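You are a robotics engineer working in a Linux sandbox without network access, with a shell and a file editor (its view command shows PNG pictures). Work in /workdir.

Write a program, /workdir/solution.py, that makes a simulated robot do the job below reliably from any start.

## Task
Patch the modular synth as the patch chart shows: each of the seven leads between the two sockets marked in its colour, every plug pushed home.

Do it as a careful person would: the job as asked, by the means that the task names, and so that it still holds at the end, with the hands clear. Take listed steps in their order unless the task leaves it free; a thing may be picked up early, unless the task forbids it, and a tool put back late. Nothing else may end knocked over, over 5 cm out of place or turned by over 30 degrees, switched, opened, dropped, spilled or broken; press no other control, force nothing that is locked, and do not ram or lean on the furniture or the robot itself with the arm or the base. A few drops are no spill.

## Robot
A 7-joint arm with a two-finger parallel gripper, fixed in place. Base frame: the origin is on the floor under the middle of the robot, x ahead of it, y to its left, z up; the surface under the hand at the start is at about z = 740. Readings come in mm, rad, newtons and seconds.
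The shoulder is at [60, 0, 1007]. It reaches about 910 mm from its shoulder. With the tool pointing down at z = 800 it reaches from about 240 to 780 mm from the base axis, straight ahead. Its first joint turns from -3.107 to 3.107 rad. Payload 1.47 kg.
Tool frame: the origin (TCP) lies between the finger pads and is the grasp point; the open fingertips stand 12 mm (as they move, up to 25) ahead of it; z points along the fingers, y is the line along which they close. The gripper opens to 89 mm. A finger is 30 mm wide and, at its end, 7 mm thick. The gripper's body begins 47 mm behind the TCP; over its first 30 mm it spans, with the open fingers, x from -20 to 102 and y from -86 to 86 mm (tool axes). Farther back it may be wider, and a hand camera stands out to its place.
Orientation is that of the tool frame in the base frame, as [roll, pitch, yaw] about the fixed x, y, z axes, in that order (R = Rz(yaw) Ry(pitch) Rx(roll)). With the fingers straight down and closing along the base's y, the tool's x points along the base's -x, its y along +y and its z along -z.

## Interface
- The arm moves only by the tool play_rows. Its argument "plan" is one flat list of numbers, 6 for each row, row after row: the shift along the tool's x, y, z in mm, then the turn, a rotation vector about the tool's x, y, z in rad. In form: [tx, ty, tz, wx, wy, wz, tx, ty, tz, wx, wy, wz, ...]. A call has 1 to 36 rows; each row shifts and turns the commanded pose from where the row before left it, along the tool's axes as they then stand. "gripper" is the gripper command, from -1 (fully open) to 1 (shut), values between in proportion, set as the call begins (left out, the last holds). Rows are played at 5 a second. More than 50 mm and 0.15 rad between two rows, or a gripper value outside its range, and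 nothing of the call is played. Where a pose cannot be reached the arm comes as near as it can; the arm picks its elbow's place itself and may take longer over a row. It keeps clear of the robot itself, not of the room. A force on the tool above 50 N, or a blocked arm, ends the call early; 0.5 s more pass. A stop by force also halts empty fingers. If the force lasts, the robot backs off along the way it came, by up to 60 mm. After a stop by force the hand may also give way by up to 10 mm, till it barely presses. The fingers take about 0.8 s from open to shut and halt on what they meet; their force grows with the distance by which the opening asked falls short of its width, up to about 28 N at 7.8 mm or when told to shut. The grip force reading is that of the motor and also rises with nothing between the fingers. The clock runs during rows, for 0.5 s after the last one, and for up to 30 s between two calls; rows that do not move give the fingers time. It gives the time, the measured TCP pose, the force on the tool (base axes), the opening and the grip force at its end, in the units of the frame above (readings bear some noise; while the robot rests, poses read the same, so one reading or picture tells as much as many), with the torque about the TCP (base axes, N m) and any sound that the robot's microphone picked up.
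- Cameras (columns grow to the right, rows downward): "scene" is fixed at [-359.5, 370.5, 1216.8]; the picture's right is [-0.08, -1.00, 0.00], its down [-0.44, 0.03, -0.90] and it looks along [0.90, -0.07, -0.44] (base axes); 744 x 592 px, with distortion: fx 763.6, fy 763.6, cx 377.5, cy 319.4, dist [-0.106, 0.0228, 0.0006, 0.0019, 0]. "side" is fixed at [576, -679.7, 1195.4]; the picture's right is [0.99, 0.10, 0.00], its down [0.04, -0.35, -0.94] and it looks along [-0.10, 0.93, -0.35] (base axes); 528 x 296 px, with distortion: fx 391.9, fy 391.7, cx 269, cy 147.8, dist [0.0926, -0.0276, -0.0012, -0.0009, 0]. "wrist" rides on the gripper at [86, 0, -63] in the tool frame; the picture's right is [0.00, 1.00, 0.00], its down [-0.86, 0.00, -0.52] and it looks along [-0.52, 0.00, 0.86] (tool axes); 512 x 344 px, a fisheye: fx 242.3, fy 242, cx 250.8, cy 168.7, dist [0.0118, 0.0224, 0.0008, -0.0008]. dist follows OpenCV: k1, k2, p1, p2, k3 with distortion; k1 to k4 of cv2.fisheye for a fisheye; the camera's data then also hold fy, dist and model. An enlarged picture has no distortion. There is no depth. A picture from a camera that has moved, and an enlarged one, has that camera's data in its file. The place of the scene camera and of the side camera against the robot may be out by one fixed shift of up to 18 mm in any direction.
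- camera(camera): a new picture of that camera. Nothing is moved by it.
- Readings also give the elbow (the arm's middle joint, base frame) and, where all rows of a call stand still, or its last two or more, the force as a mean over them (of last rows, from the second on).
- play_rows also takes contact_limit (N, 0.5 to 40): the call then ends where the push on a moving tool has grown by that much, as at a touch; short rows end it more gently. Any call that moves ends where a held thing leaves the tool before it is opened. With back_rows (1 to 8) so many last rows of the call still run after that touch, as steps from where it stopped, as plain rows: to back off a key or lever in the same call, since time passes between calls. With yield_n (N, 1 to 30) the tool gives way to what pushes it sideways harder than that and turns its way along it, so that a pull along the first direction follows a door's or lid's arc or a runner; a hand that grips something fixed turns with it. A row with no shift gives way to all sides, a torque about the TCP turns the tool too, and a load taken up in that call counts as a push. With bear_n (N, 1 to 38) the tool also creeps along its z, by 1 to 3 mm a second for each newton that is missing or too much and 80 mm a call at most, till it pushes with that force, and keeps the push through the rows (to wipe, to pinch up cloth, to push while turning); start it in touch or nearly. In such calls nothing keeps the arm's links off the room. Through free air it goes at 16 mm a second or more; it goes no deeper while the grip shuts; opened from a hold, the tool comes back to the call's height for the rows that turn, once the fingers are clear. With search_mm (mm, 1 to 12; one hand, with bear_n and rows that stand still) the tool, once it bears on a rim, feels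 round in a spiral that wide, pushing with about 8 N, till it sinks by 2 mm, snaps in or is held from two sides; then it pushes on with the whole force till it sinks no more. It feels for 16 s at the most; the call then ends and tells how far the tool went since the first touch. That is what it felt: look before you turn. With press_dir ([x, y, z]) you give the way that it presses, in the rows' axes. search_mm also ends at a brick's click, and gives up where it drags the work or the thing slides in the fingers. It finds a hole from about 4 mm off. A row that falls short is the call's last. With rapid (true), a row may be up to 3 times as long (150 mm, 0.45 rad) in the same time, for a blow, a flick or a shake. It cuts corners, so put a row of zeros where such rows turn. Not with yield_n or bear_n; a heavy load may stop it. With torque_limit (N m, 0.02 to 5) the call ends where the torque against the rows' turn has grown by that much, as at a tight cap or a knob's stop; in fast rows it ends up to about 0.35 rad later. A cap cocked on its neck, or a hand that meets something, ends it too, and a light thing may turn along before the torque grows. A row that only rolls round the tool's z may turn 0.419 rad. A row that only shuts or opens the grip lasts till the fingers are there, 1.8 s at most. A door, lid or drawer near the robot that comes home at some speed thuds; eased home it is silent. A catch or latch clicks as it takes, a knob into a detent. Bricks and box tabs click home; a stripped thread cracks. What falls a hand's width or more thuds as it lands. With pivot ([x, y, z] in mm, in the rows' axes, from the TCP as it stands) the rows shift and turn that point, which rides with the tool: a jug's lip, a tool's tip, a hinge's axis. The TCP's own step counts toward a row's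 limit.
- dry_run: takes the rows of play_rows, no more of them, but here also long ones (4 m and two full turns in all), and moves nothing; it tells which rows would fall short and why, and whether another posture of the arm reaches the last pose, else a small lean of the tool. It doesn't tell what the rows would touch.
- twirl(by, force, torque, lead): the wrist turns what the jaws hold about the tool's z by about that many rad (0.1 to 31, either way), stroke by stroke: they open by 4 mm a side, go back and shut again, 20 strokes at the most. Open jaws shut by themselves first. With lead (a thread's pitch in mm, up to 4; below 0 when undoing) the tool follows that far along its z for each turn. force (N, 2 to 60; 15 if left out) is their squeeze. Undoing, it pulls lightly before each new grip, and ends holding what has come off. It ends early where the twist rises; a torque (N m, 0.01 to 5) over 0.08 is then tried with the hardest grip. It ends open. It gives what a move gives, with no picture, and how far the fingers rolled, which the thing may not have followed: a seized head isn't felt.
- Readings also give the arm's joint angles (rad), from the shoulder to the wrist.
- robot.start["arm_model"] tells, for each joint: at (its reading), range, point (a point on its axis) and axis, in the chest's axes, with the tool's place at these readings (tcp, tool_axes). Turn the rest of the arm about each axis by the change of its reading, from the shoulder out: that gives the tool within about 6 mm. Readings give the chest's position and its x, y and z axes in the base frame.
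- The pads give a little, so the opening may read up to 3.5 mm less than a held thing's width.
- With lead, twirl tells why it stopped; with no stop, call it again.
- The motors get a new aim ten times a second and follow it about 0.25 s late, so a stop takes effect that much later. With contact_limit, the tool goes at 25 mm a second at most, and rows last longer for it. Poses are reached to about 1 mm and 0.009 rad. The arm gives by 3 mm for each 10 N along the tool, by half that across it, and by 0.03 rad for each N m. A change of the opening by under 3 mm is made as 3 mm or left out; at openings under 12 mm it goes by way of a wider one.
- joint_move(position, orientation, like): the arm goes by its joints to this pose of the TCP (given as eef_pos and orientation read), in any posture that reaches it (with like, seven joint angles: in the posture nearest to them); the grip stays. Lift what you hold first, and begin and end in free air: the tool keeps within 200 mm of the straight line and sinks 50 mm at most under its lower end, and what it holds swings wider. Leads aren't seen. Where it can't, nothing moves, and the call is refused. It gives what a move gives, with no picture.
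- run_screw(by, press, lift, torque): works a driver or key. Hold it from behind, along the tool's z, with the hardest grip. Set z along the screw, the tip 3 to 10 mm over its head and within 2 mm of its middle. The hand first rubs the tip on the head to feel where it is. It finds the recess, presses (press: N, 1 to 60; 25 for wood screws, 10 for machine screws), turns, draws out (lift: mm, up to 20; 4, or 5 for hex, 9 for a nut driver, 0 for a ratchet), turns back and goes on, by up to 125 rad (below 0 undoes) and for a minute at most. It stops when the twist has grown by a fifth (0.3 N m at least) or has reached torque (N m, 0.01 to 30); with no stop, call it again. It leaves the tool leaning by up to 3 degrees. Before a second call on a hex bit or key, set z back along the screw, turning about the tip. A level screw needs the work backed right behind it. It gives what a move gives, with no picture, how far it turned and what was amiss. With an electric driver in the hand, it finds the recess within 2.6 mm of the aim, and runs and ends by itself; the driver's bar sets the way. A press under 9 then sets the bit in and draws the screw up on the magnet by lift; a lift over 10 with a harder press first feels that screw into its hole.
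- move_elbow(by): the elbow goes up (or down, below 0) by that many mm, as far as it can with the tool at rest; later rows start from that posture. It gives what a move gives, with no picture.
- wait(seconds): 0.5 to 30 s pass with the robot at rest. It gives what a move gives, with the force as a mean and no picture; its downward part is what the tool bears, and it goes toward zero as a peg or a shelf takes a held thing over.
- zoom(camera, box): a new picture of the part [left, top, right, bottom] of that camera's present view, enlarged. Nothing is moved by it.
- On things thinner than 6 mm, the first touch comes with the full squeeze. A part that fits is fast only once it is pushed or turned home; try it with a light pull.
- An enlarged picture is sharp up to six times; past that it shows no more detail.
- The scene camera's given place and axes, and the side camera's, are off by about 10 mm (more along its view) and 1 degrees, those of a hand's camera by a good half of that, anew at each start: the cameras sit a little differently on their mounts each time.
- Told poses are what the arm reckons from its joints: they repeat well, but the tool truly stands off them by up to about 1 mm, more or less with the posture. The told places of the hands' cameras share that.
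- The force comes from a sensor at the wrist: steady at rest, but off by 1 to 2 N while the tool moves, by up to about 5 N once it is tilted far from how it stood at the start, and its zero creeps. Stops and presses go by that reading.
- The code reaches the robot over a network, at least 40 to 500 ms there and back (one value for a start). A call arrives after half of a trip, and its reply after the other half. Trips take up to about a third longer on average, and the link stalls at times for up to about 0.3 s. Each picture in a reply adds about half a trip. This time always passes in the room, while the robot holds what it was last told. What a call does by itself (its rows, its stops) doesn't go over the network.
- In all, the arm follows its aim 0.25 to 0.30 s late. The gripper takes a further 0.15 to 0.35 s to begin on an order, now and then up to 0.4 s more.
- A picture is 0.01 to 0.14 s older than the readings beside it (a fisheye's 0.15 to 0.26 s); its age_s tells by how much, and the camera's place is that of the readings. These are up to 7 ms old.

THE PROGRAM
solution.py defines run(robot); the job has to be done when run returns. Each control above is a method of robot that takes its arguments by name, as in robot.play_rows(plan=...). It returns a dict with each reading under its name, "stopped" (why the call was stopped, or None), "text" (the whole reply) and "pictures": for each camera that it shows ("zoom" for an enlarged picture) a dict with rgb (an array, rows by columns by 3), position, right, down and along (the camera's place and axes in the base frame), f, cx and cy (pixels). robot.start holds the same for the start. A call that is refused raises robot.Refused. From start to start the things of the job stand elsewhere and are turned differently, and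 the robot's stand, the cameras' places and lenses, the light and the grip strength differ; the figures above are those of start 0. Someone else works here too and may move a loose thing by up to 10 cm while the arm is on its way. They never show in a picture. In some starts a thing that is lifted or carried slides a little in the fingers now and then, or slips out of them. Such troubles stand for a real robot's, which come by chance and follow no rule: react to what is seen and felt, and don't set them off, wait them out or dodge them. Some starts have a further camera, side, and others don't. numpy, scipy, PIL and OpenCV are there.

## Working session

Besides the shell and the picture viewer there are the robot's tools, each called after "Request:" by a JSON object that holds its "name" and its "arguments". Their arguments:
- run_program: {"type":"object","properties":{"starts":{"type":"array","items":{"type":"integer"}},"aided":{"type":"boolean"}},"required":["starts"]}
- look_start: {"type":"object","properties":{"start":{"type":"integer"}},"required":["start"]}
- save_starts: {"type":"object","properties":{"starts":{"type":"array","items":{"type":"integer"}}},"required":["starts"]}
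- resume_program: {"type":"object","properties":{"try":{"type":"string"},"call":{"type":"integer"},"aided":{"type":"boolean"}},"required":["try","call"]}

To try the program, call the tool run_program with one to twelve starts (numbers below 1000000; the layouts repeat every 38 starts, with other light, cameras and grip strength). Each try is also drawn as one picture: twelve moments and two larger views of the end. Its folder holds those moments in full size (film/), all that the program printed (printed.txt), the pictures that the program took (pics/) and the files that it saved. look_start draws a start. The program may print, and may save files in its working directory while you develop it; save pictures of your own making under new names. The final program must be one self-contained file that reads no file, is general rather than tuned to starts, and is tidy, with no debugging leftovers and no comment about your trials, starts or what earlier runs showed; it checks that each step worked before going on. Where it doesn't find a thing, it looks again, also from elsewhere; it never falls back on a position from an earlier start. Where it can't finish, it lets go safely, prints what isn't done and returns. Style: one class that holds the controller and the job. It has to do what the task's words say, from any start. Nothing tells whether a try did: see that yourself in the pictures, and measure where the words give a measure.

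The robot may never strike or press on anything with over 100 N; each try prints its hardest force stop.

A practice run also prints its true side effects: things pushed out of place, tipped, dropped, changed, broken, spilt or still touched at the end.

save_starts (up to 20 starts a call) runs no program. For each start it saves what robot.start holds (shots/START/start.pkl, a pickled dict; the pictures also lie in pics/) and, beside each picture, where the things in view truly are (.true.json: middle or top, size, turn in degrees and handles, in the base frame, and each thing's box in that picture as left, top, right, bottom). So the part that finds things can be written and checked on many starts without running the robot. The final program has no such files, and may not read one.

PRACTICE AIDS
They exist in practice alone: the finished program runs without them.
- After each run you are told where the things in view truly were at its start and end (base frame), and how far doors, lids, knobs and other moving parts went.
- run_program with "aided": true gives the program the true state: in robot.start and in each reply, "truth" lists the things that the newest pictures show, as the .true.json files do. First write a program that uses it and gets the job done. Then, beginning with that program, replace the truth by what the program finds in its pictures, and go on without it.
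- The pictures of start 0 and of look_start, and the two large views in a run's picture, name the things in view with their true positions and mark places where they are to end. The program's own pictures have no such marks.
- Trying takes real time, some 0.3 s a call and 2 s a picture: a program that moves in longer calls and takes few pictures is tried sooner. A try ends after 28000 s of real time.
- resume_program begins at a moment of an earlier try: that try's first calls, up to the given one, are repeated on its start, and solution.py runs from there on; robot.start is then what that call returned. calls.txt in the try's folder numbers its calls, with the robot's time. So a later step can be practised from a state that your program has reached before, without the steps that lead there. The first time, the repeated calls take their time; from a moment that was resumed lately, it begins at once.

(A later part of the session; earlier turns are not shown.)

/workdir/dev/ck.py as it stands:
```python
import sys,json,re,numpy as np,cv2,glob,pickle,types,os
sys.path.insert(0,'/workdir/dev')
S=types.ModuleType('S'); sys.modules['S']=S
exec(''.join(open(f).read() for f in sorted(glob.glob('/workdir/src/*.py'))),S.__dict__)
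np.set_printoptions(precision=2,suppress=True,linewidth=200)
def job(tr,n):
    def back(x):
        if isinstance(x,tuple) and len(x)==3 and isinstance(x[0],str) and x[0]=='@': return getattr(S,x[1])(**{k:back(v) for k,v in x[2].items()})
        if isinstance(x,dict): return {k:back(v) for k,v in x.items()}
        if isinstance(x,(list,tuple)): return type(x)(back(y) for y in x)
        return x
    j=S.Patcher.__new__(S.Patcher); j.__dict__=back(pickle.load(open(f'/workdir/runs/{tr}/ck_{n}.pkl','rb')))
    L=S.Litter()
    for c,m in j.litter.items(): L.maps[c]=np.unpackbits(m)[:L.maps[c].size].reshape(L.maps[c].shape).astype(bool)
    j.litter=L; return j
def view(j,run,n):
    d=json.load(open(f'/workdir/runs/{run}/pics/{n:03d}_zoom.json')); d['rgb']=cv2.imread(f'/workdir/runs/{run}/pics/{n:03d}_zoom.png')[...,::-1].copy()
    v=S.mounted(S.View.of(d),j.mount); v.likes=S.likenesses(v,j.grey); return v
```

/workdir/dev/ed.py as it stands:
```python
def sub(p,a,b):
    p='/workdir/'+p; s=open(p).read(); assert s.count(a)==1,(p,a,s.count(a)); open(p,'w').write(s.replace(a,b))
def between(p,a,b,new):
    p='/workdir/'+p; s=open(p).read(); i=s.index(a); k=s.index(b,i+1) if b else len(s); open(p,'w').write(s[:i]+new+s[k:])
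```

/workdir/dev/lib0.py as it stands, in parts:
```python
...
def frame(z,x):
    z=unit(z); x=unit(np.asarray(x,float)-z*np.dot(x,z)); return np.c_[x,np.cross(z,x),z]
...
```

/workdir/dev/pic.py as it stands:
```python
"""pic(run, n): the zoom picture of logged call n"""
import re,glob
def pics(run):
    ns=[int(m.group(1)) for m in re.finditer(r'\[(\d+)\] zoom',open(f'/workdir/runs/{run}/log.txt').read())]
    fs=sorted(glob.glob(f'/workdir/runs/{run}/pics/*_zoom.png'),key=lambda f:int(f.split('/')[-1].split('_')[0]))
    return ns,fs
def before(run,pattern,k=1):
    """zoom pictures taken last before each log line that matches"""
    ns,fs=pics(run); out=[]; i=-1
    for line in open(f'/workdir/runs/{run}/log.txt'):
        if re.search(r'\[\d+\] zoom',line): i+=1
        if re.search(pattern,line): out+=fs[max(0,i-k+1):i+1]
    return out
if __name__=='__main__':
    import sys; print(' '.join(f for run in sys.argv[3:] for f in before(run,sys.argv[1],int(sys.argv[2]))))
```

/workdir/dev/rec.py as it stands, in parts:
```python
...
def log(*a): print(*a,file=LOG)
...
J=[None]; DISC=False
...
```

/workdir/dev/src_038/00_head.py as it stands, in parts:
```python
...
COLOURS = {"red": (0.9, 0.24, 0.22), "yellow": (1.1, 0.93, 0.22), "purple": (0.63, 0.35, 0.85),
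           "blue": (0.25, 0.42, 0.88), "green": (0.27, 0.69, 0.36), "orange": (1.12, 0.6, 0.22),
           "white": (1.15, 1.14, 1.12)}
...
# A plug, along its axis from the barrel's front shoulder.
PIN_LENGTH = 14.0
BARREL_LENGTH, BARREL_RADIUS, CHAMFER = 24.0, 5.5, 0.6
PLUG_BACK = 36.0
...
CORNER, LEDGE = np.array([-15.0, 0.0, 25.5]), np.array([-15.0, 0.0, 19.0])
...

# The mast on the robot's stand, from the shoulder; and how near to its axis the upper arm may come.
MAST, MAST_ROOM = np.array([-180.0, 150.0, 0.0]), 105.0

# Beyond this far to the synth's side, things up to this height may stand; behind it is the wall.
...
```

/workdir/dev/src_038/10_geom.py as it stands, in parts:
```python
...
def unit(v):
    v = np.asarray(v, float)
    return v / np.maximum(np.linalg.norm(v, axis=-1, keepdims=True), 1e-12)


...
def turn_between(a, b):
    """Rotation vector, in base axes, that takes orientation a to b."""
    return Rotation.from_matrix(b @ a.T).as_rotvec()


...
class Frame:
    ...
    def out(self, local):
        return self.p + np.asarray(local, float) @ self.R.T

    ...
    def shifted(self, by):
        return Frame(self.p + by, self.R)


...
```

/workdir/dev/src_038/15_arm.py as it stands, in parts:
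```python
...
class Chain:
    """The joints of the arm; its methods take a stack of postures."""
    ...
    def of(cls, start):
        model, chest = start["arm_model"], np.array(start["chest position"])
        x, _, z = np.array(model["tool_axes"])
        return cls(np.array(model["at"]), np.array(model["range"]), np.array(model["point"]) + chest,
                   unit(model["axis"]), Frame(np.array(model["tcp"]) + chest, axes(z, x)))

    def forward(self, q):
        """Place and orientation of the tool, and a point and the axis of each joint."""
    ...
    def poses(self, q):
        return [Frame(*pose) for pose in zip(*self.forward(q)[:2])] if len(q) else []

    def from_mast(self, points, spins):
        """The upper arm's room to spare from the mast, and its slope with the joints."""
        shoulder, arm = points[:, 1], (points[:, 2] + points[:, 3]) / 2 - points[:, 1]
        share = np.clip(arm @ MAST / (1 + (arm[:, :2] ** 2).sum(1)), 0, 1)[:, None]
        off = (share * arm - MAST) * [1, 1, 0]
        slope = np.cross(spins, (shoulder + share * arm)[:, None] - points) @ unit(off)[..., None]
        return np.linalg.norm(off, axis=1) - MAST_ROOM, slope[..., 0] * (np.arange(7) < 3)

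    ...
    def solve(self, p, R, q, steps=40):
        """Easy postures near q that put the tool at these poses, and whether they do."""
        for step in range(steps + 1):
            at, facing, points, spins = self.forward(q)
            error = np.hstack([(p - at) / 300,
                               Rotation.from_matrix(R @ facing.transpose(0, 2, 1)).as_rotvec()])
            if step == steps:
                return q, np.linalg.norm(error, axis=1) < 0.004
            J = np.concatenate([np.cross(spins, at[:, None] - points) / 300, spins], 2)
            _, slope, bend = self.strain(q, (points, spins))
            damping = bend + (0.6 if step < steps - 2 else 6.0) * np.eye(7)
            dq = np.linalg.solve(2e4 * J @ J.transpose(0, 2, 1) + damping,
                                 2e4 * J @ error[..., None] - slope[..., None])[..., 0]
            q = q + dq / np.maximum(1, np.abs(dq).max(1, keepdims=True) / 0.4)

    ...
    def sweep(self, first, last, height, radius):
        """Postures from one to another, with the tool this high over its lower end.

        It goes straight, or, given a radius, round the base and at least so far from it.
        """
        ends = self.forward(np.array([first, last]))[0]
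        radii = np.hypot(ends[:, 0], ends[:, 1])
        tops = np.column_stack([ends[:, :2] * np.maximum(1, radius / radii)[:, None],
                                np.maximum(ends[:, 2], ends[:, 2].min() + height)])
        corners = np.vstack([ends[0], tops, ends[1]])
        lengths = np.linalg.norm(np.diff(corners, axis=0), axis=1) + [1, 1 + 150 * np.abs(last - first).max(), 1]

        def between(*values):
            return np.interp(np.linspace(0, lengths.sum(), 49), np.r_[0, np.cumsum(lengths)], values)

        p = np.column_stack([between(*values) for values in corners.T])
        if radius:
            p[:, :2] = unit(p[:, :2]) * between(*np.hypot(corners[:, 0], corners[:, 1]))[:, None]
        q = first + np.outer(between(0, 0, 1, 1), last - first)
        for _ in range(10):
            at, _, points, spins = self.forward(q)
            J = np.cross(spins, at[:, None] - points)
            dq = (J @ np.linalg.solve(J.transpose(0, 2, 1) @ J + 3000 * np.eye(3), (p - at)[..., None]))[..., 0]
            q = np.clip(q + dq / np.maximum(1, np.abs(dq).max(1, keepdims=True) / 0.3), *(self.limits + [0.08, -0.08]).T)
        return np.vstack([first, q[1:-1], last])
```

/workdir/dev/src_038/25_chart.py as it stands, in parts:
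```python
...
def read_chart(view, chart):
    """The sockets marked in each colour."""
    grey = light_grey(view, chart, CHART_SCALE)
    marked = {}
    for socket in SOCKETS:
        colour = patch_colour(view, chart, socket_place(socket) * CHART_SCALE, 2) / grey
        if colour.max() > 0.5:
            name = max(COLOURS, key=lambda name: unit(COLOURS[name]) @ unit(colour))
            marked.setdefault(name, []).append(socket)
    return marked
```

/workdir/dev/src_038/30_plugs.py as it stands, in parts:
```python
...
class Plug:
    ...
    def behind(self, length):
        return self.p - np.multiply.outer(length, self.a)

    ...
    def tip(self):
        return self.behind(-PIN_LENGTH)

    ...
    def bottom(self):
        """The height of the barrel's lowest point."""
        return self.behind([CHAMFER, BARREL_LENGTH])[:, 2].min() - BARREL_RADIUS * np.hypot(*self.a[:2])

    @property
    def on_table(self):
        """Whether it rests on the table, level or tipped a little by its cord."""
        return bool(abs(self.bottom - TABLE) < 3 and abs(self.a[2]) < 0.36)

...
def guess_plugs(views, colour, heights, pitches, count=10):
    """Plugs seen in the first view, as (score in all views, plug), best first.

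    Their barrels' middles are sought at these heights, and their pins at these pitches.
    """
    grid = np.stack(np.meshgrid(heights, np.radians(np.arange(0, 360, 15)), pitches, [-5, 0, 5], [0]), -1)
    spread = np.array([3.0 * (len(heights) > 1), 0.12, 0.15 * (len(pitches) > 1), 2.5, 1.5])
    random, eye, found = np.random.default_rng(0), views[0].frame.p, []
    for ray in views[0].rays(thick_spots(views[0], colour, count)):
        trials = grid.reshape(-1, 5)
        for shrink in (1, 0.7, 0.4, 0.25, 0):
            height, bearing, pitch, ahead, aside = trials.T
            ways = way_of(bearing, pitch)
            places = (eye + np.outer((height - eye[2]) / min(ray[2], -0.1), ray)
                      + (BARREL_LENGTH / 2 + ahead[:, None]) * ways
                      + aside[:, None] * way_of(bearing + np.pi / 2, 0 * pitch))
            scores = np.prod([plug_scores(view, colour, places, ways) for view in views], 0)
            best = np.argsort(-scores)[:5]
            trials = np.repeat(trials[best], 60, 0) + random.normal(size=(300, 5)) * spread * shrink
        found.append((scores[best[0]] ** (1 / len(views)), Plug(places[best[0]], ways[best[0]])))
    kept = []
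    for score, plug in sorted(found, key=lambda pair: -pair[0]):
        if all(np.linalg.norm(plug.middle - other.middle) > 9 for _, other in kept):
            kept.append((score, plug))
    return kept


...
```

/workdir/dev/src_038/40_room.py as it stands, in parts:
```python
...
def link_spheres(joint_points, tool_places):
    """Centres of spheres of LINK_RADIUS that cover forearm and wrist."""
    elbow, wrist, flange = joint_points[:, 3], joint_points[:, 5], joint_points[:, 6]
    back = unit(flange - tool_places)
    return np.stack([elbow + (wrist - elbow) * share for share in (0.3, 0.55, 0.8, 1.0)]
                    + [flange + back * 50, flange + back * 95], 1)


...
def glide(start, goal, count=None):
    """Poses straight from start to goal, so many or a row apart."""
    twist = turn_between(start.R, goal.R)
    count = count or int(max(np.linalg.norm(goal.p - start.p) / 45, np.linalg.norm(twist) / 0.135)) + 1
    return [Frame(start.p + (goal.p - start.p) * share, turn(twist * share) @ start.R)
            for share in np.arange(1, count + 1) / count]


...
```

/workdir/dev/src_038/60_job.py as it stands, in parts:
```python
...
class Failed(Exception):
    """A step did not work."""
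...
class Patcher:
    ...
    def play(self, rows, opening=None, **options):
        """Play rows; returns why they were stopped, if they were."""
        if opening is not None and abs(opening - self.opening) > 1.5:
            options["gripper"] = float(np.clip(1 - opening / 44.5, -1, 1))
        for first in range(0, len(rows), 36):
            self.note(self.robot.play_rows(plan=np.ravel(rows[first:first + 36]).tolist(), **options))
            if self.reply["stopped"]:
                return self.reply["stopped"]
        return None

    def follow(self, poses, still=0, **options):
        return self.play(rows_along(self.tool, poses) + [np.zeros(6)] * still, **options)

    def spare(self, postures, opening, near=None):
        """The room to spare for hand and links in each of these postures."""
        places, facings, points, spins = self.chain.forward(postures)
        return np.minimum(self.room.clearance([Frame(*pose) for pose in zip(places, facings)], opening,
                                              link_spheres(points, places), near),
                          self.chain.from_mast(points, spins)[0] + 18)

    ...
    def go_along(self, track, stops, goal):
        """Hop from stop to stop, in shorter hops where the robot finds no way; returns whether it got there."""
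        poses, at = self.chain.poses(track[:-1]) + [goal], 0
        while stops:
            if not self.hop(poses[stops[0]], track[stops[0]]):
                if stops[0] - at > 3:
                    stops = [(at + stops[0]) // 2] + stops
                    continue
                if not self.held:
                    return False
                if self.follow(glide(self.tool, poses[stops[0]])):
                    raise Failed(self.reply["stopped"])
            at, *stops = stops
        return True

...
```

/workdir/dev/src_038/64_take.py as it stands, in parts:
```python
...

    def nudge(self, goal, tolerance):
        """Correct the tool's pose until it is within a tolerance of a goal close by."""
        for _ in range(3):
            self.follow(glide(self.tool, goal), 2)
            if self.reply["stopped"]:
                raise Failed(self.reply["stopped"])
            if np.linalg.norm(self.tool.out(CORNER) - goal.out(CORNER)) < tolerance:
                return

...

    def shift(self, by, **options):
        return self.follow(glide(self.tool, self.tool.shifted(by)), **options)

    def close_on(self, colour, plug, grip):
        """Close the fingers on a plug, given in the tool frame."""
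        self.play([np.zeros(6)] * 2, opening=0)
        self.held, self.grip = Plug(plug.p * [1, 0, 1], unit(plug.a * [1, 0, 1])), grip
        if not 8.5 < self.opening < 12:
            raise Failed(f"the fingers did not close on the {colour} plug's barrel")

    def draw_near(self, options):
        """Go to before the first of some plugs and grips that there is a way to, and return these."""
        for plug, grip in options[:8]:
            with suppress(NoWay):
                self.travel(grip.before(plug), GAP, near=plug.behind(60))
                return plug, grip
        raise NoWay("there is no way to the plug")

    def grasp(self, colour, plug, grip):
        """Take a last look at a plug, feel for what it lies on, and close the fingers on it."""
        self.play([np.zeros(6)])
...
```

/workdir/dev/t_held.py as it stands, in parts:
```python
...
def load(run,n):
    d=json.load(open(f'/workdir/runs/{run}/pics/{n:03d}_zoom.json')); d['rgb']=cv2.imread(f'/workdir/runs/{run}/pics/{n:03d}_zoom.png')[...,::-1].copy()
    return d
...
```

View /workdir/start0/pics/000_scene.png

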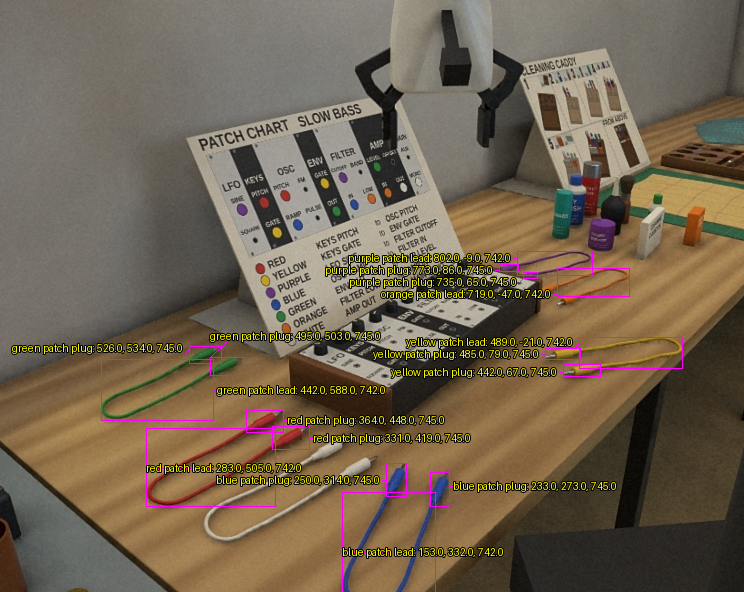

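View /workdir/runs/038_start4/film.png

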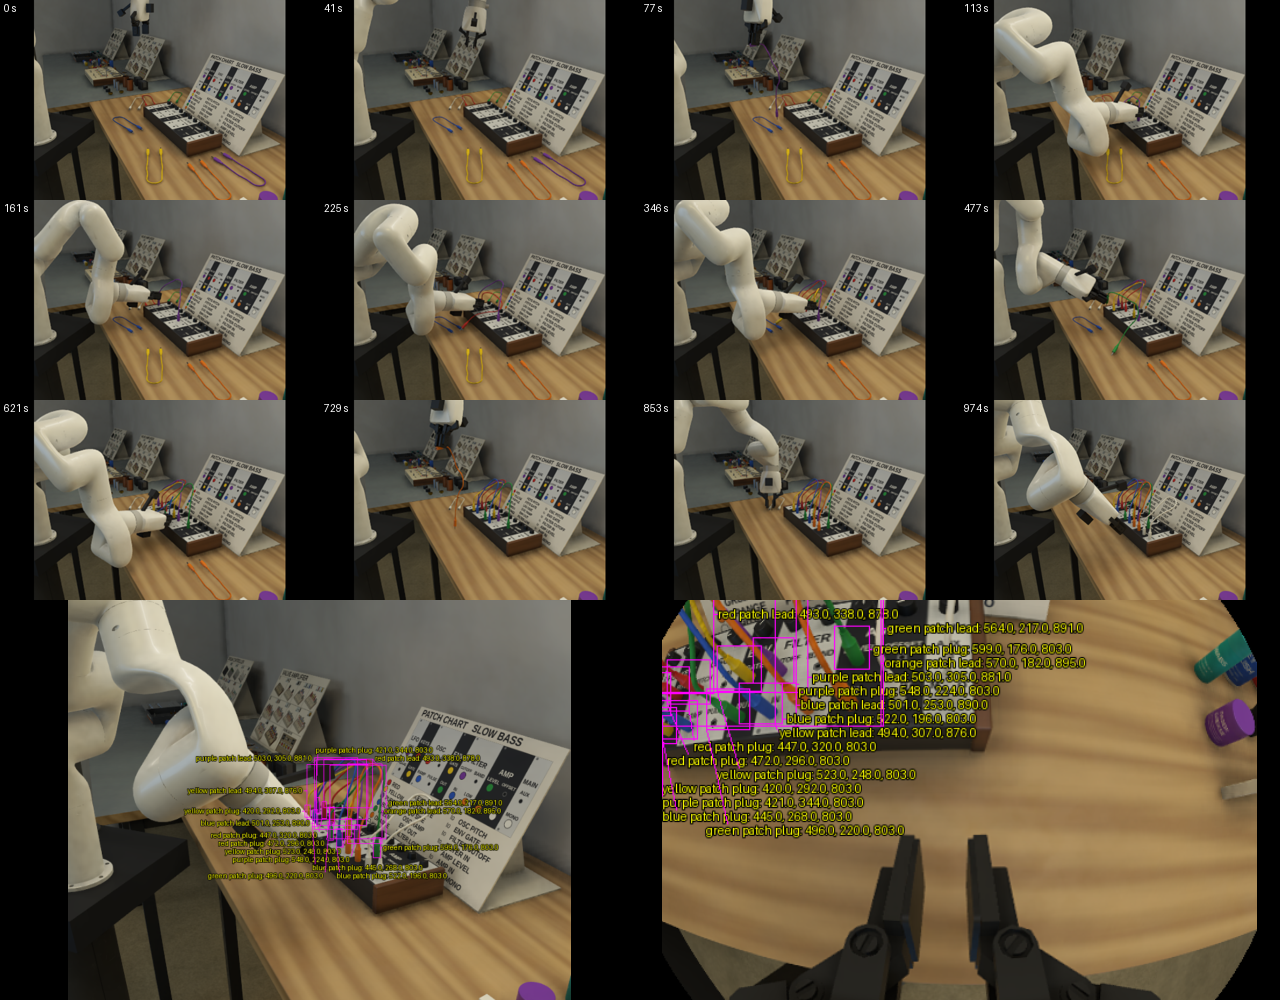

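```bash
cd /workdir; cat runs/038_start4/printed.txt; for s in 1 2 4 5 6 8 12 14; do echo "== $s"; grep -E '^(! plug_in|> let_go|> tug|> lay_down)' runs/038_start$s/log.txt | cut -c1-120 | grep -v let_go; done
```

```text
purple [1, 1] 171; red [1, 1] 303; yellow [1, 1] 430; green [1, 1] 565; blue [1, 1] 694; orange [1, 1] 828; white [1, 1] 974; == 1
> lay_down purple
! plug_in Failed: the plug did not stay in its socket
! plug_in Failed: the green plug is not where it was
! plug_in Failed: the fingers did not close on the green plug's barrel
! plug_in Failed: the fingers did not close on the green plug's barrel
== 2
! plug_in Failed: stopped in row 3: the arm was blocked (forearm on something outside); the commanded pose is now the me
> lay_down purple
! plug_in Failed: the plug did not stay in its socket
> lay_down purple
! plug_in Failed: the plug did not stay in its socket
== 4
== 5
! plug_in Failed: the orange plug is not where it was
! plug_in Failed: the fingers did not close on the orange plug's barrel
! plug_in Failed: the fingers did not close on the orange plug's barrel
== 6
== 8
! plug_in Failed: the red plug did not find its socket
> lay_down red
== 12
! plug_in Failed: stopped in row 2: the arm was blocked (arm near the robot's body); the commanded pose is now the measu
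> lay_down purple
> tug purple [457.73  -6.26 798.85]
! plug_in Failed: the fingers met something beside the purple plug
! plug_in Failed: the fingers met something beside the purple plug
== 14
! plug_in Failed: the plug did not stay in its socket
! plug_in Failed: the yellow plug did not find its socket
> lay_down yellow
```

```bash
cd /workdir; cat dev/t20.py; cat dev/t19.py; cat dev/t24.py; cat dev/t23.py
```

```text
from ck import *
def raw(run,n):
    d=json.load(open(f'/workdir/runs/{run}/pics/{n:03d}_zoom.json')); d['rgb']=cv2.imread(f'/workdir/runs/{run}/pics/{n:03d}_zoom.png')[...,::-1].copy(); return S.View.of(d)
st=pickle.load(open('/workdir/shots/6/start.pkl','rb'))
g=S.synth_candidates([S.View.of(st['pictures'][n]) for n in('scene','wrist')],1)[0]
v=raw('038_start6',5); g=S.synth_near(v,g,60)[0]; f=S.find_sockets(v,g,10); synth,mount,mis=S.fit_synth([(v,f)],g); print(synth.p,mis)
for n in (9,12,17,21):
    v=S.mounted(raw('038_start6',n),mount); c,fit=S.find_chart(v,synth); print(n,fit,synth.into(c.p),S.read_chart(v,c))
    grey=S.light_grey(v,c,S.CHART_SCALE)
    for s in S.SOCKETS:
        col=S.patch_colour(v,c,S.socket_place(s)*S.CHART_SCALE,2)/grey
        if n==12: print(s,col)
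from t11 import *
import time
patch={'purple':[(1,0),(1,5)],'red':[(1,1),(1,2)],'yellow':[(0,1),(1,4)],'green':[(0,4),(1,7)],'blue':[(0,2),(0,5)],'orange':[(0,6),(0,7)],'white':[(0,8),(0,9)]}
for s in map(int,sys.argv[1:]):
    j=bare(s); j.patch=patch; j.doubt=0; j.random=np.random.default_rng(0); ahead=bearing_of(j.room.synth.R[:,1]); t0=time.time(); print('start',s)
    def d(r,sock):
        if r[2] is None: return 'NONE'
        A=j.chain.poses(r[2][:1])[0].out(AS_TAKEN.middle); back=np.linalg.norm((A-j.room.synth.out(socket_place(sock)))[:2])
        return f'{"fb"[sock[0]]}{sock[1]} {r[0]:3.1f} {np.degrees(r[1]-ahead):+3.0f} b{back:3.0f} {"T" if len(r[2])==25 else "S"}'
    for c in patch:
        base=j.room.plugs; row=f'  {c:7}'
        for way in (1,-1):
            j.room.plugs=base; a=j.next_socket(c,way); row+=d(j.entry(AS_TAKEN,a,-way*ASKEW),a); j.room.plugs+=(a,); b=j.next_socket(c,way); row+=' > '+d(j.entry(AS_TAKEN,b,0),b)+'  | '; j.room.plugs+=(b,)
        print(row)
    print(time.time()-t0)
from ck import *
from pic import pics
def vec(s): return np.array(re.findall(r'-?\d+\.?\d*',s),float)
res=[]
for run in sorted(glob.glob('/workdir/runs/038_*')):
    run=run.split('/')[-1]; cks=glob.glob(f'/workdir/runs/{run}/ck_*.pkl')
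    if not cks: continue
    j=job(run,int(re.findall(r'\d+',cks[0].split('/')[-1])[0])); ns,fs=pics(run); i=-1; cur=None
    for l in open(f'/workdir/runs/{run}/log.txt'):
        if re.search(r'\[\d+\] zoom',l): i+=1
        if l.startswith('< draw_near'):
            v=vec(l); plug=S.Plug(v[:3],S.unit(v[3:6])); g=S.Grip(np.radians(v[6]),int(v[7]),v[8],np.radians(v[9]))
            vs=[view(j,run,int(f.split('/')[-1][:-9])) for f in fs[i-1:i+1]]
            cur=[S.underfoot(vs,g.on(plug)),run,ns[i],round(v[5],2),'ok']; res.append(cur)
        if l.startswith('! grasp'): cur[-1]=l[15:60].strip()
for r in sorted(res,key=lambda r:-r[0])[:22]: print(round(r[0],2),*r[1:])
from ck import *
from montage import montage
j=job('038_start5',539); run='038_start5'; c='orange'
V={n:view(j,run,n) for n in (656,662,671,674,677,689,692,695) if os.path.exists(f'/workdir/runs/{run}/pics/{n}_zoom.png')}
print(list(V))
g=S.Plug(np.array([355.,-132.9,747.7]),S.unit([-0.81,-0.21,-0.54]))
ims=[]
for ns in ((656,662),(671,674),(689,692),(656,662,671,674,677,689,692,695)):
    vs=[V[n] for n in ns]
    for az in (-0.1,-0.28,-0.54):
        g=S.Plug(np.array([355.,-132.9,746]),S.unit([-0.81,-0.21,az/np.sqrt(1-az*az)*0.837]))
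        p,sh=S.fit_plug(vs,c,g); print(ns,az,p,round(sh,2),'tip',p.tip[2].round(1),'bottom',p.bottom.round(1))
for n,v in V.items():
    im=v.rgb[...,::-1].copy(); pts=v.project(S.outline(p,v.frame.p)[0]); cx=v.project(p.middle).astype(int)
    r=int(32*v.focal[0]/np.linalg.norm(p.p-v.frame.p)); k=300/(2*r)
    M=np.array([[k,0,-k*(cx[0]-r)],[0,k,-k*(cx[1]-r)]]); im=cv2.warpAffine(im,M,(300,300),flags=cv2.INTER_CUBIC)
    for q in np.vstack([pts,v.project(p.tip)]): cv2.circle(im,tuple((M@np.r_[q,1]).round().astype(int)),1,(255,255,0),-1)
    ims.append(im); print(n,S.unit(v.frame.p-p.p))
cv2.imwrite('out/m.png',montage(ims,4,1))
```

```bash
cd /workdir; cat > /tmp/p1.py <<'EOF'
from ed import *
sub('src/25_chart.py','''        if colour.max() > 0.5:
            name = max(COLOURS, key=lambda name: unit(COLOURS[name]) @ unit(colour))
            marked''','''        name = max(COLOURS, key=lambda name: unit(COLOURS[name]) @ unit(colour))
        if colour.max() > 0.7 * max(COLOURS[name]):
            marked''')
EOF
PYTHONPATH=dev python3 /tmp/p1.py; cd dev; python3 t20.py | cut -c1-260; cat t11.py | head -30
```

```text
[520.55 302.76 793.58] 0.03204994384313968
9 0.9138075212182758 [  7.71 233.16  99.4 ] {'yellow': [(0, 1), (1, 4)], 'blue': [(0, 2), (0, 5)], 'green': [(0, 4), (1, 7)], 'orange': [(0, 6), (0, 7)], 'white': [(0, 8), (0, 9)], 'purple': [(1, 0), (1, 5)], 'red': [(1, 1), (1, 2)]}
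12 0.9152939226015185 [  7.12 234.52  99.68] {'yellow': [(0, 1), (1, 4)], 'blue': [(0, 2), (0, 5)], 'green': [(0, 4), (1, 7)], 'orange': [(0, 6), (0, 7)], 'white': [(0, 8), (0, 9)], 'purple': [(1, 0), (1, 5)], 'red': [(1, 1), (1, 2)]}
(0, 0) [0.53 0.53 0.51]
(0, 1) [1.12 0.94 0.21]
(0, 2) [0.24 0.43 0.92]
(0, 3) [0.48 0.48 0.5 ]
(0, 4) [0.26 0.75 0.4 ]
(0, 5) [0.25 0.45 0.98]
(0, 6) [1.13 0.61 0.3 ]
(0, 7) [1.13 0.61 0.29]
(0, 8) [1.14 1.13 1.11]
(0, 9) [1.13 1.12 1.09]
(1, 0) [0.56 0.3  0.75]
(1, 1) [0.91 0.25 0.25]
(1, 2) [0.93 0.26 0.26]
(1, 3) [0.48 0.47 0.47]
(1, 4) [1.16 0.98 0.28]
(1, 5) [0.61 0.35 0.84]
(1, 6) [0.49 0.5  0.51]
(1, 7) [0.28 0.75 0.41]
(1, 8) [0.4  0.4  0.44]
(1, 9) [0.55 0.56 0.56]
17 0.9193190632876396 [  7.9  237.3   99.46] {'yellow': [(0, 1), (1, 4)], 'blue': [(0, 2), (0, 5)], 'green': [(0, 4), (1, 7)], 'orange': [(0, 6), (0, 7)], 'white': [(0, 8), (0, 9)], 'purple': [(1, 0), (1, 5)], 'red': [(1, 1), (1, 2)]}
21 0.9117578623099318 [  7.74 231.11  99.69] {'yellow': [(0, 1), (1, 4)], 'blue': [(0, 2), (0, 5)], 'green': [(0, 4), (1, 7)], 'orange': [(0, 6), (0, 7)], 'white': [(0, 8), (0, 9)], 'purple': [(1, 0), (1, 5)], 'red': [(1, 1), (1, 2)]}
from ck import *
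from S import *
C=pickle.load(open('/workdir/dev/coarse.pkl','rb'))
def plugs(s):
    T={}
    for f in glob.glob(f'/workdir/shots/{s}/pics/*.true.json'):
        for t in json.load(open(f))['things']: T[(t['name'],tuple(t['centre']))]=t
    out={}
    for c in COLOURS:
        L=[t for (n,_),t in T.items() if n==c+' patch lead']; P=[t for (n,_),t in T.items() if n==c+' patch plug']
        if not L: continue
        for p in P:
            cs=np.array(L[0]['corners']); k=np.linalg.norm(cs-p['centre'],axis=1).argmin(); a=unit((np.array(p['centre'])-cs[k])*[1,1,0])
            out.setdefault(c,[]).append(Plug(np.array(p['centre'])*[1,1,0]+UP*745.5+11*a,a))
    return out
def bare(s):
    d=pickle.load(open(f'/workdir/shots/{s}/start.pkl','rb')); j=Patcher.__new__(Patcher); j.chain=Chain.of(d); syn=Frame(*C[s])
    j.room=Room(syn,chart_frame(syn,0,220,0),j.chain.points[0]); return j
if __name__=='__main__':
  for s in range(28):
    j=bare(s); row=[]
    for c,ps in plugs(s).items():
        best=[]
        for th in (75,79):
            g=Grip(np.radians(th),-1,28.)
            best.append(min(j.awkwardness([g.on(p),g.before(p)],GAP,p.behind(60)).max() for p in ps))
        if best[0]>0.7: row.append(f'{c} {best[0]:.1f}/{best[1]:.1f} r={np.hypot(*ps[0].p[:2]):.0f} out={-ps[0].a@unit(ps[0].p*[1,1,0]):.1f}')
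    print(s,'; '.join(row))
```

```bash
cd /workdir; grep -n -A9 '^> push_home' runs/038_start14/log.txt | grep -e bear_n -e '> push_home' | sed -e 's/ q=\[[^]]*\]//; s/play_rows//; s/, .yield_n.: 6//' | cut -c1-170; grep -n "blocked" runs/038_start2/log.txt | head -3
```

```text
135:> push_home [1,5] [ 442.93 -200.43  793.15] 0.40
140-   [84 t=111.2]  6 {'bear_n': 14} p=[429.4, -206.3, 841.1] F=[-1.6, 0.1, 11.3] w=6.3   
141-   [85 t=113.0]  6 {'bear_n': 22} p=[429.3, -206.4, 839.1] F=[-3.5, 0.3, 21.9] w=6.3 snap  
217:> push_home [1,0] [464.22 -26.21 793.15] -0.47
223-   [132 t=176.3]  6 {'bear_n': 14} p=[450.7, -20.3, 838.5] F=[-0.8, 0.7, 9.8] w=6.9 snap  
315:> push_home [1,1] [459.92 -61.43 793.15] 0.22
321-   [189 t=251.4]  6 {'bear_n': 14} p=[444.9, -64.7, 842.7] F=[-0.6, -0.3, 13.3] w=6.9   
322-   [190 t=253.2]  6 {'bear_n': 22} p=[444.7, -65.0, 838.3] F=[-2.7, -2.3, 22.9] w=6.9 snap  
397:> push_home [1,2] [455.75 -96.17 793.15] 0.22
402-   [235 t=314.9]  6 {'bear_n': 14} p=[441.6, -100.1, 843.5] F=[0.3, 0.1, 12.6] w=7.2   
403-   [236 t=316.7]  6 {'bear_n': 22} p=[442.0, -99.9, 838.6] F=[-0.7, 0.3, 19.1] w=7.2 snap  
528:> push_home [1,4] [ 447.22 -165.61  793.15] 0.22
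532-   [300 t=399.2]  6 {'bear_n': 14} p=[432.9, -169.3, 842.7] F=[-0.6, 0.6, 13.1] w=6.9   
533-   [301 t=401.0]  6 {'bear_n': 22} p=[433.3, -169.0, 837.3] F=[-0.9, 0.2, 19.4] w=6.9 snap  
611:> push_home [0,1] [421.75 -56.61 793.15] 0.75
976:> push_home [0,1] [421.4  -55.89 793.15] -0.82
981-   [533 t=686.3]  6 {'bear_n': 14} p=[412.5, -44.9, 842.7] F=[-1.5, -2.0, 13.4] w=7.2   
982-   [534 t=688.1]  6 {'bear_n': 22} p=[412.9, -45.2, 841.3] F=[-3.7, -2.3, 21.4] w=7.2   
983-   [535 t=689.9]  6 {'bear_n': 30} p=[412.8, -45.4, 836.1] F=[-4.3, -3.7, 31.5] w=7.2 snap  
1076:> push_home [1,7] [ 434.13 -269.94  793.15] 0.22
1081-   [592 t=765.3]  6 {'bear_n': 14} p=[420.0, -274.4, 842.8] F=[-1.7, 0.5, 13.1] w=6.9   
1082-   [593 t=767.1]  6 {'bear_n': 22} p=[420.1, -273.8, 838.7] F=[-2.4, 1.2, 22.3] w=6.9 snap  
1157:> push_home [0,4] [ 408.53 -161.21  793.15] 0.75
1162-   [638 t=823.9]  6 {'bear_n': 14} p=[398.7, -171.7, 842.4] F=[-1.5, 0.2, 14.5] w=6.9   
1163-   [639 t=825.7]  6 {'bear_n': 22} p=[398.8, -171.5, 838.1] F=[-2.1, 1.9, 19.1] w=6.9 snap  
1252:> push_home [0,5] [ 404.34 -195.67  793.15] 0.75
1256-   [691 t=892.3]  6 {'bear_n': 14} p=[394.2, -206.8, 843.9] F=[-0.9, -1.2, 12.6] w=6.9   
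1257-   [692 t=894.1]  6 {'bear_n': 22} p=[394.2, -206.5, 841.4] F=[-2.5, -0.6, 18.4] w=6.9   
1258-   [693 t=895.9]  6 {'bear_n': 30} p=[394.2, -206.4, 837.5] F=[-2.6, -0.2, 27.4] w=6.9 snap  
1333:> push_home [0,2] [417.13 -91.43 793.15] 0.75
1338-   [738 t=959.9]  6 {'bear_n': 14} p=[406.7, -102.2, 841.8] F=[-0.9, -0.4, 11.2] w=6.3 snap  
1429:> push_home [0,7] [ 395.38 -265.16  793.15] 0.22
1435-   [794 t=1029.6]  6 {'bear_n': 14} p=[380.8, -268.8, 840.5] F=[-1.7, 0.3, 11.0] w=6.3 snap  
1512:> push_home [0,6] [ 399.65 -230.13  793.15] 0.05
1517-   [840 t=1103.2]  6 {'bear_n': 14} p=[383.9, -231.8, 842.8] F=[-1.6, 0.0, 14.4] w=6.9   
1518-   [841 t=1105.0]  6 {'bear_n': 22} p=[384.7, -231.9, 839.4] F=[0.5, -0.7, 17.6] w=6.9   
1519-   [842 t=1106.8]  6 {'bear_n': 30} p=[384.6, -231.5, 835.9] F=[-0.9, 1.1, 29.2] w=7.2 snap  
1611:> push_home [0,8] [ 390.58 -299.89  793.15] -0.12
1615-   [896 t=1181.6]  6 {'bear_n': 14} p=[375.2, -298.6, 842.2] F=[-2.2, 0.5, 10.5] w=6.9   
1616-   [897 t=1183.4]  6 {'bear_n': 22} p=[374.8, -298.2, 839.5] F=[-4.1, 1.0, 22.8] w=6.9 snap  
1695:> push_home [0,9] [ 386.77 -334.34  793.15] -0.12
1701-   [943 t=1243.1]  6 {'bear_n': 14} p=[372.8, -333.0, 843.8] F=[-0.4, 0.5, 14.8] w=6.9   
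1702-   [944 t=1245.0]  6 {'bear_n': 22} p=[373.6, -333.7, 838.6] F=[-0.5, 0.4, 17.7] w=6.9 snap  
175:   [108 t=150.6] play_rows 9 {'contact_limit': 8} p=[467.8, -165.5, 820.9] F=[-2.3, 1.1, 1.0] w=10.0 q=[-1.1, 1.0, 0.1, 2.3, -1.4, -1.3, -0.1]  stopped in row 7: the arm was blocked (forearm on something outside);  
181:   [111 t=154.0] play_rows 3  p=[466.6, -166.0, 839.9] F=[-0.3, -0.3, 0.0] w=10.5 q=[-1.2, 0.9, 0.1, 2.3, -1.4, -1.3, -0.1]  stopped in row 3: the arm was blocked (forearm on something outside);  
182:! set_in Failed: stopped in row 3: the arm was blocked (forearm on something outside); the commanded pose is now the measured one
```

```bash
cd /workdir; cat > /tmp/p2.py <<'EOF'
from ed import *
sub('src/00_head.py','''# The mast on the robot's stand, from the shoulder; and how near to its axis the upper arm may come.
MAST, MAST_ROOM = np.array([-180.0, 150.0, 0.0]), 105.0
''','''# The mast on the robot's stand, from the shoulder; how near to its axis the upper arm may come; how far the elbow folds.
MAST, MAST_ROOM, FOLDED = np.array([-180.0, 150.0, 0.0]), 105.0, 3.08
''')
sub('src/00_head.py','PIN_LENGTH = 14.0\n','PIN_LENGTH, PIN_RADIUS = 14.0, 1.7\n')
sub('src/15_arm.py','''        return cls(np.array(model["at"]), np.array(model["range"]), np.array(model["point"]) + chest,
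''','''        limits = np.array(model["range"], float)
        limits[3, 1] = min(limits[3, 1], FOLDED)
        return cls(np.array(model["at"]), limits, np.array(model["point"]) + chest,
''')
sub('src/15_arm.py','''    def from_mast(self''','''    def leeway(self, q):
        """How far each joint is from the nearer of its ends."""
        return np.minimum(q - self.limits[:, 0], self.limits[:, 1] - q)

    def from_mast(self''')
sub('src/15_arm.py','''                return q, np.linalg.norm(error, axis=1) < 0.004
''','''                return q, (np.linalg.norm(error, axis=1) < 0.004) & (self.leeway(q).min(1) > 0.06)
''')
sub('src/15_arm.py','''            dq = (J @ np.linalg.solve(J.transpose(0, 2, 1) @ J + 3000 * np.eye(3), (p - at)[..., None]))[..., 0]
''','''            free = J * np.clip((self.leeway(q) - 0.08) / 0.2, 0.05, 1)[..., None]
            dq = (free @ np.linalg.solve(J.transpose(0, 2, 1) @ free + 3000 * np.eye(3), (p - at)[..., None]))[..., 0]
''')
sub('src/30_plugs.py','''        """The height of the barrel's lowest point."""
        return self.behind([CHAMFER, BARREL_LENGTH])[:, 2].min() - BARREL_RADIUS * np.hypot(*self.a[:2])
''','''        """The height of its lowest point, on the barrel or at the pin's tip."""
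        barrel = self.behind([CHAMFER, BARREL_LENGTH])[:, 2].min() - BARREL_RADIUS * np.hypot(*self.a[:2])
        return min(barrel, self.behind(PIN_RADIUS - PIN_LENGTH)[2] - PIN_RADIUS)
''')
sub('src/30_plugs.py','abs(self.a[2]) < 0.36)','abs(self.a[2]) < 0.17)')
sub('src/30_plugs.py','''        if all(np.linalg.norm(plug.middle - other.middle) > 9 for _, other in kept):
''','''        if all(np.linalg.norm(np.cross(plug.middle - other.middle, unit(other.middle - view.frame.p))) > 8
               for (_, other), view in product(kept, views)):
''')
sub('src/60_job.py','''                if not self.held:
                    return False
                if self.follow(glide(self.tool, poses[stops[0]])):
                    raise Failed(self.reply["stopped"])
''','''                if not self.held or np.abs(track[at:stops[0] + 1, 5]).min() < 0.5:
                    return False
                self.nudge(poses[stops[0]], 10)
''')
between('src/64_take.py','    def nudge(','    def close_on(','')
sub('src/60_job.py','''    def spare(self''','''    def shift(self, by, **options):
        return self.follow(glide(self.tool, self.tool.shifted(by)), **options)

    def nudge(self, goal, tolerance):
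        """Correct the tool's pose until it is within a tolerance of a goal close by."""
        for _ in range(3):
            if self.follow(glide(self.tool, goal), 2):
                raise Failed(self.reply["stopped"])
            off = np.linalg.norm(self.tool.out(CORNER) - goal.out(CORNER))
            if off < tolerance:
                break
        if off > tolerance + 3 or np.linalg.norm(turn_between(self.tool.R, goal.R)) > 0.05:
            raise Failed("the arm fell short of its pose")

    def feel(self, way, length, limit=3.0, step=1.0):
        """Go straight on in small steps; returns whether something was touched."""
        count = max(1, int(np.ceil(length / step)))
        return bool(self.play([np.r_[way @ self.tool.R * length / count, 0, 0, 0]] * count, contact_limit=limit))

    def spare(self''')
EOF
PYTHONPATH=dev python3 /tmp/p2.py; cd dev; cat > t25.py <<'EOF'
from ck import *
j=job('038_start2',int(re.findall(r'ck_(\d+)',glob.glob('/workdir/runs/038_start2/ck_*.pkl')[0])[0]))
j.chain=S.Chain.of(pickle.load(open('/workdir/shots/2/start.pkl','rb')))
for l in open('/workdir/runs/038_start2/calls.txt').readlines()[100:110]: print(l[:200].rstrip())
for l in open('/workdir/runs/038_start2/log.txt').readlines()[140:182]:
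    m=re.search(r'\[(\d+) t.* q=(\[.*?\])',l)
    if m: q=np.array(eval(m.group(2)))[None]; p,R,pts,sp=j.chain.forward(q); print(m.group(1),q,j.spare(q,10),S.link_spheres(pts,p)[0,:,2]-740-52)
    if 'held' in l: print(l[:120].rstrip())
EOF
python3 t25.py
```

```text
101 141.0 s play_rows
102 142.6 s play_rows
103 142.8 s zoom
104 143.8 s play_rows
105 145.1 s play_rows
106 146.4 s play_rows
107 148.6 s play_rows
108 150.6 s play_rows
109 150.8 s zoom
110 151.8 s play_rows
83 [[-1.1  0.8  0.1  2.4 -1.4 -1.2 -0.1]] [-4.09] [278.18 191.82 105.46  36.37  94.32 108.  ]
84 [[-1.1  0.8  0.1  2.4 -1.4 -1.2 -0.1]] [-4.09] [278.18 191.82 105.46  36.37  94.32 108.  ]
85 [[-1.1  0.9  0.1  2.3 -1.4 -1.2 -0.1]] [-13.32] [252.78 166.46  80.15  11.09  69.47  82.87]
86 [[-1.1  0.9  0.1  2.4 -1.4 -1.2 -0.1]] [-22.33] [251.56 164.22  76.89   7.02  63.62  77.56]
87 [[-1.1  0.9  0.1  2.4 -1.4 -1.2 -0.1]] [-22.33] [251.56 164.22  76.89   7.02  63.62  77.56]
88 [[-1.1  0.9  0.1  2.3 -1.4 -1.2 -0.1]] [-13.32] [252.78 166.46  80.15  11.09  69.47  82.87]
> check_held [0.70,0.70,0.05]
< check_held True held Plug([-10.38   0.72  23.4 ],[-0.98 -0.    0.2 ])
90 [[-1.1  0.8  0.1  2.4 -1.4 -1.2 -0.1]] [-4.09] [278.18 191.82 105.46  36.37  94.32 108.  ]
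91 [[-1.1  0.9  0.1  2.3 -1.4 -1.3 -0.1]] [-3.22] [252.78 166.46  80.15  11.09  75.92  84.97]
92 [[-1.1  0.9  0.1  2.3 -1.4 -1.3 -0.1]] [-3.22] [252.78 166.46  80.15  11.09  75.92  84.97]
93 [[-1.1  0.9  0.1  2.3 -1.4 -1.3 -0.1]] [-3.22] [252.78 166.46  80.15  11.09  75.92  84.97]
94 [[-1.1  0.9  0.1  2.3 -1.4 -1.3 -0.1]] [-3.22] [252.78 166.46  80.15  11.09  75.92  84.97]
95 [[-1.1  0.9  0.1  2.3 -1.4 -1.3 -0.1]] [-3.22] [252.78 166.46  80.15  11.09  75.92  84.97]
> check_held [0.70,0.70,0.05]
< check_held True held Plug([-12.07   0.67  24.36],[-0.98 -0.01  0.19])
97 [[-1.1  0.9  0.1  2.3 -1.4 -1.3 -0.1]] [-3.22] [252.78 166.46  80.15  11.09  75.92  84.97]
98 [[-1.1  0.9  0.1  2.3 -1.4 -1.3 -0.1]] [-3.22] [252.78 166.46  80.15  11.09  75.92  84.97]
99 [[-1.1  0.9  0.1  2.3 -1.4 -1.3 -0.1]] [-3.22] [252.78 166.46  80.15  11.09  75.92  84.97]
100 [[-1.1  0.9  0.1  2.3 -1.4 -1.3 -0.1]] [-3.22] [252.78 166.46  80.15  11.09  75.92  84.97]
101 [[-1.1  0.9  0.1  2.3 -1.4 -1.3 -0.1]] [-3.22] [252.78 166.46  80.15  11.09  75.92  84.97]
102 [[-1.1  0.9  0.1  2.3 -1.4 -1.3 -0.1]] [-3.22] [252.78 166.46  80.15  11.09  75.92  84.97]
> check_held [0.70,0.70,0.05]
< check_held True held Plug([-10.45   0.82  22.2 ],[-0.99 -0.01  0.15])
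104 [[-1.1  0.9  0.1  2.3 -1.4 -1.3 -0.1]] [-3.22] [252.78 166.46  80.15  11.09  75.92  84.97]
105 [[-1.1  0.9  0.1  2.3 -1.4 -1.3 -0.1]] [-3.22] [252.78 166.46  80.15  11.09  75.92  84.97]
106 [[-1.1  0.9  0.1  2.3 -1.4 -1.3 -0.1]] [-3.22] [252.78 166.46  80.15  11.09  75.92  84.97]
107 [[-1.1  1.   0.1  2.3 -1.4 -1.3 -0.1]] [-19.93] [224.75 137.45  50.16 -19.68  43.74  53.15]
108 [[-1.1  1.   0.1  2.3 -1.4 -1.3 -0.1]] [-19.93] [224.75 137.45  50.16 -19.68  43.74  53.15]
> check_held [0.70,0.70,0.05]
< check_held True held Plug([-13.67   0.56  24.54],[-0.99 -0.01  0.12])
110 [[-1.1  1.   0.1  2.3 -1.4 -1.3 -0.1]] [-19.93] [224.75 137.45  50.16 -19.68  43.74  53.15]
111 [[-1.2  0.9  0.1  2.3 -1.4 -1.3 -0.1]] [11.09] [252.78 166.46  80.15  11.09  75.92  84.97]
```

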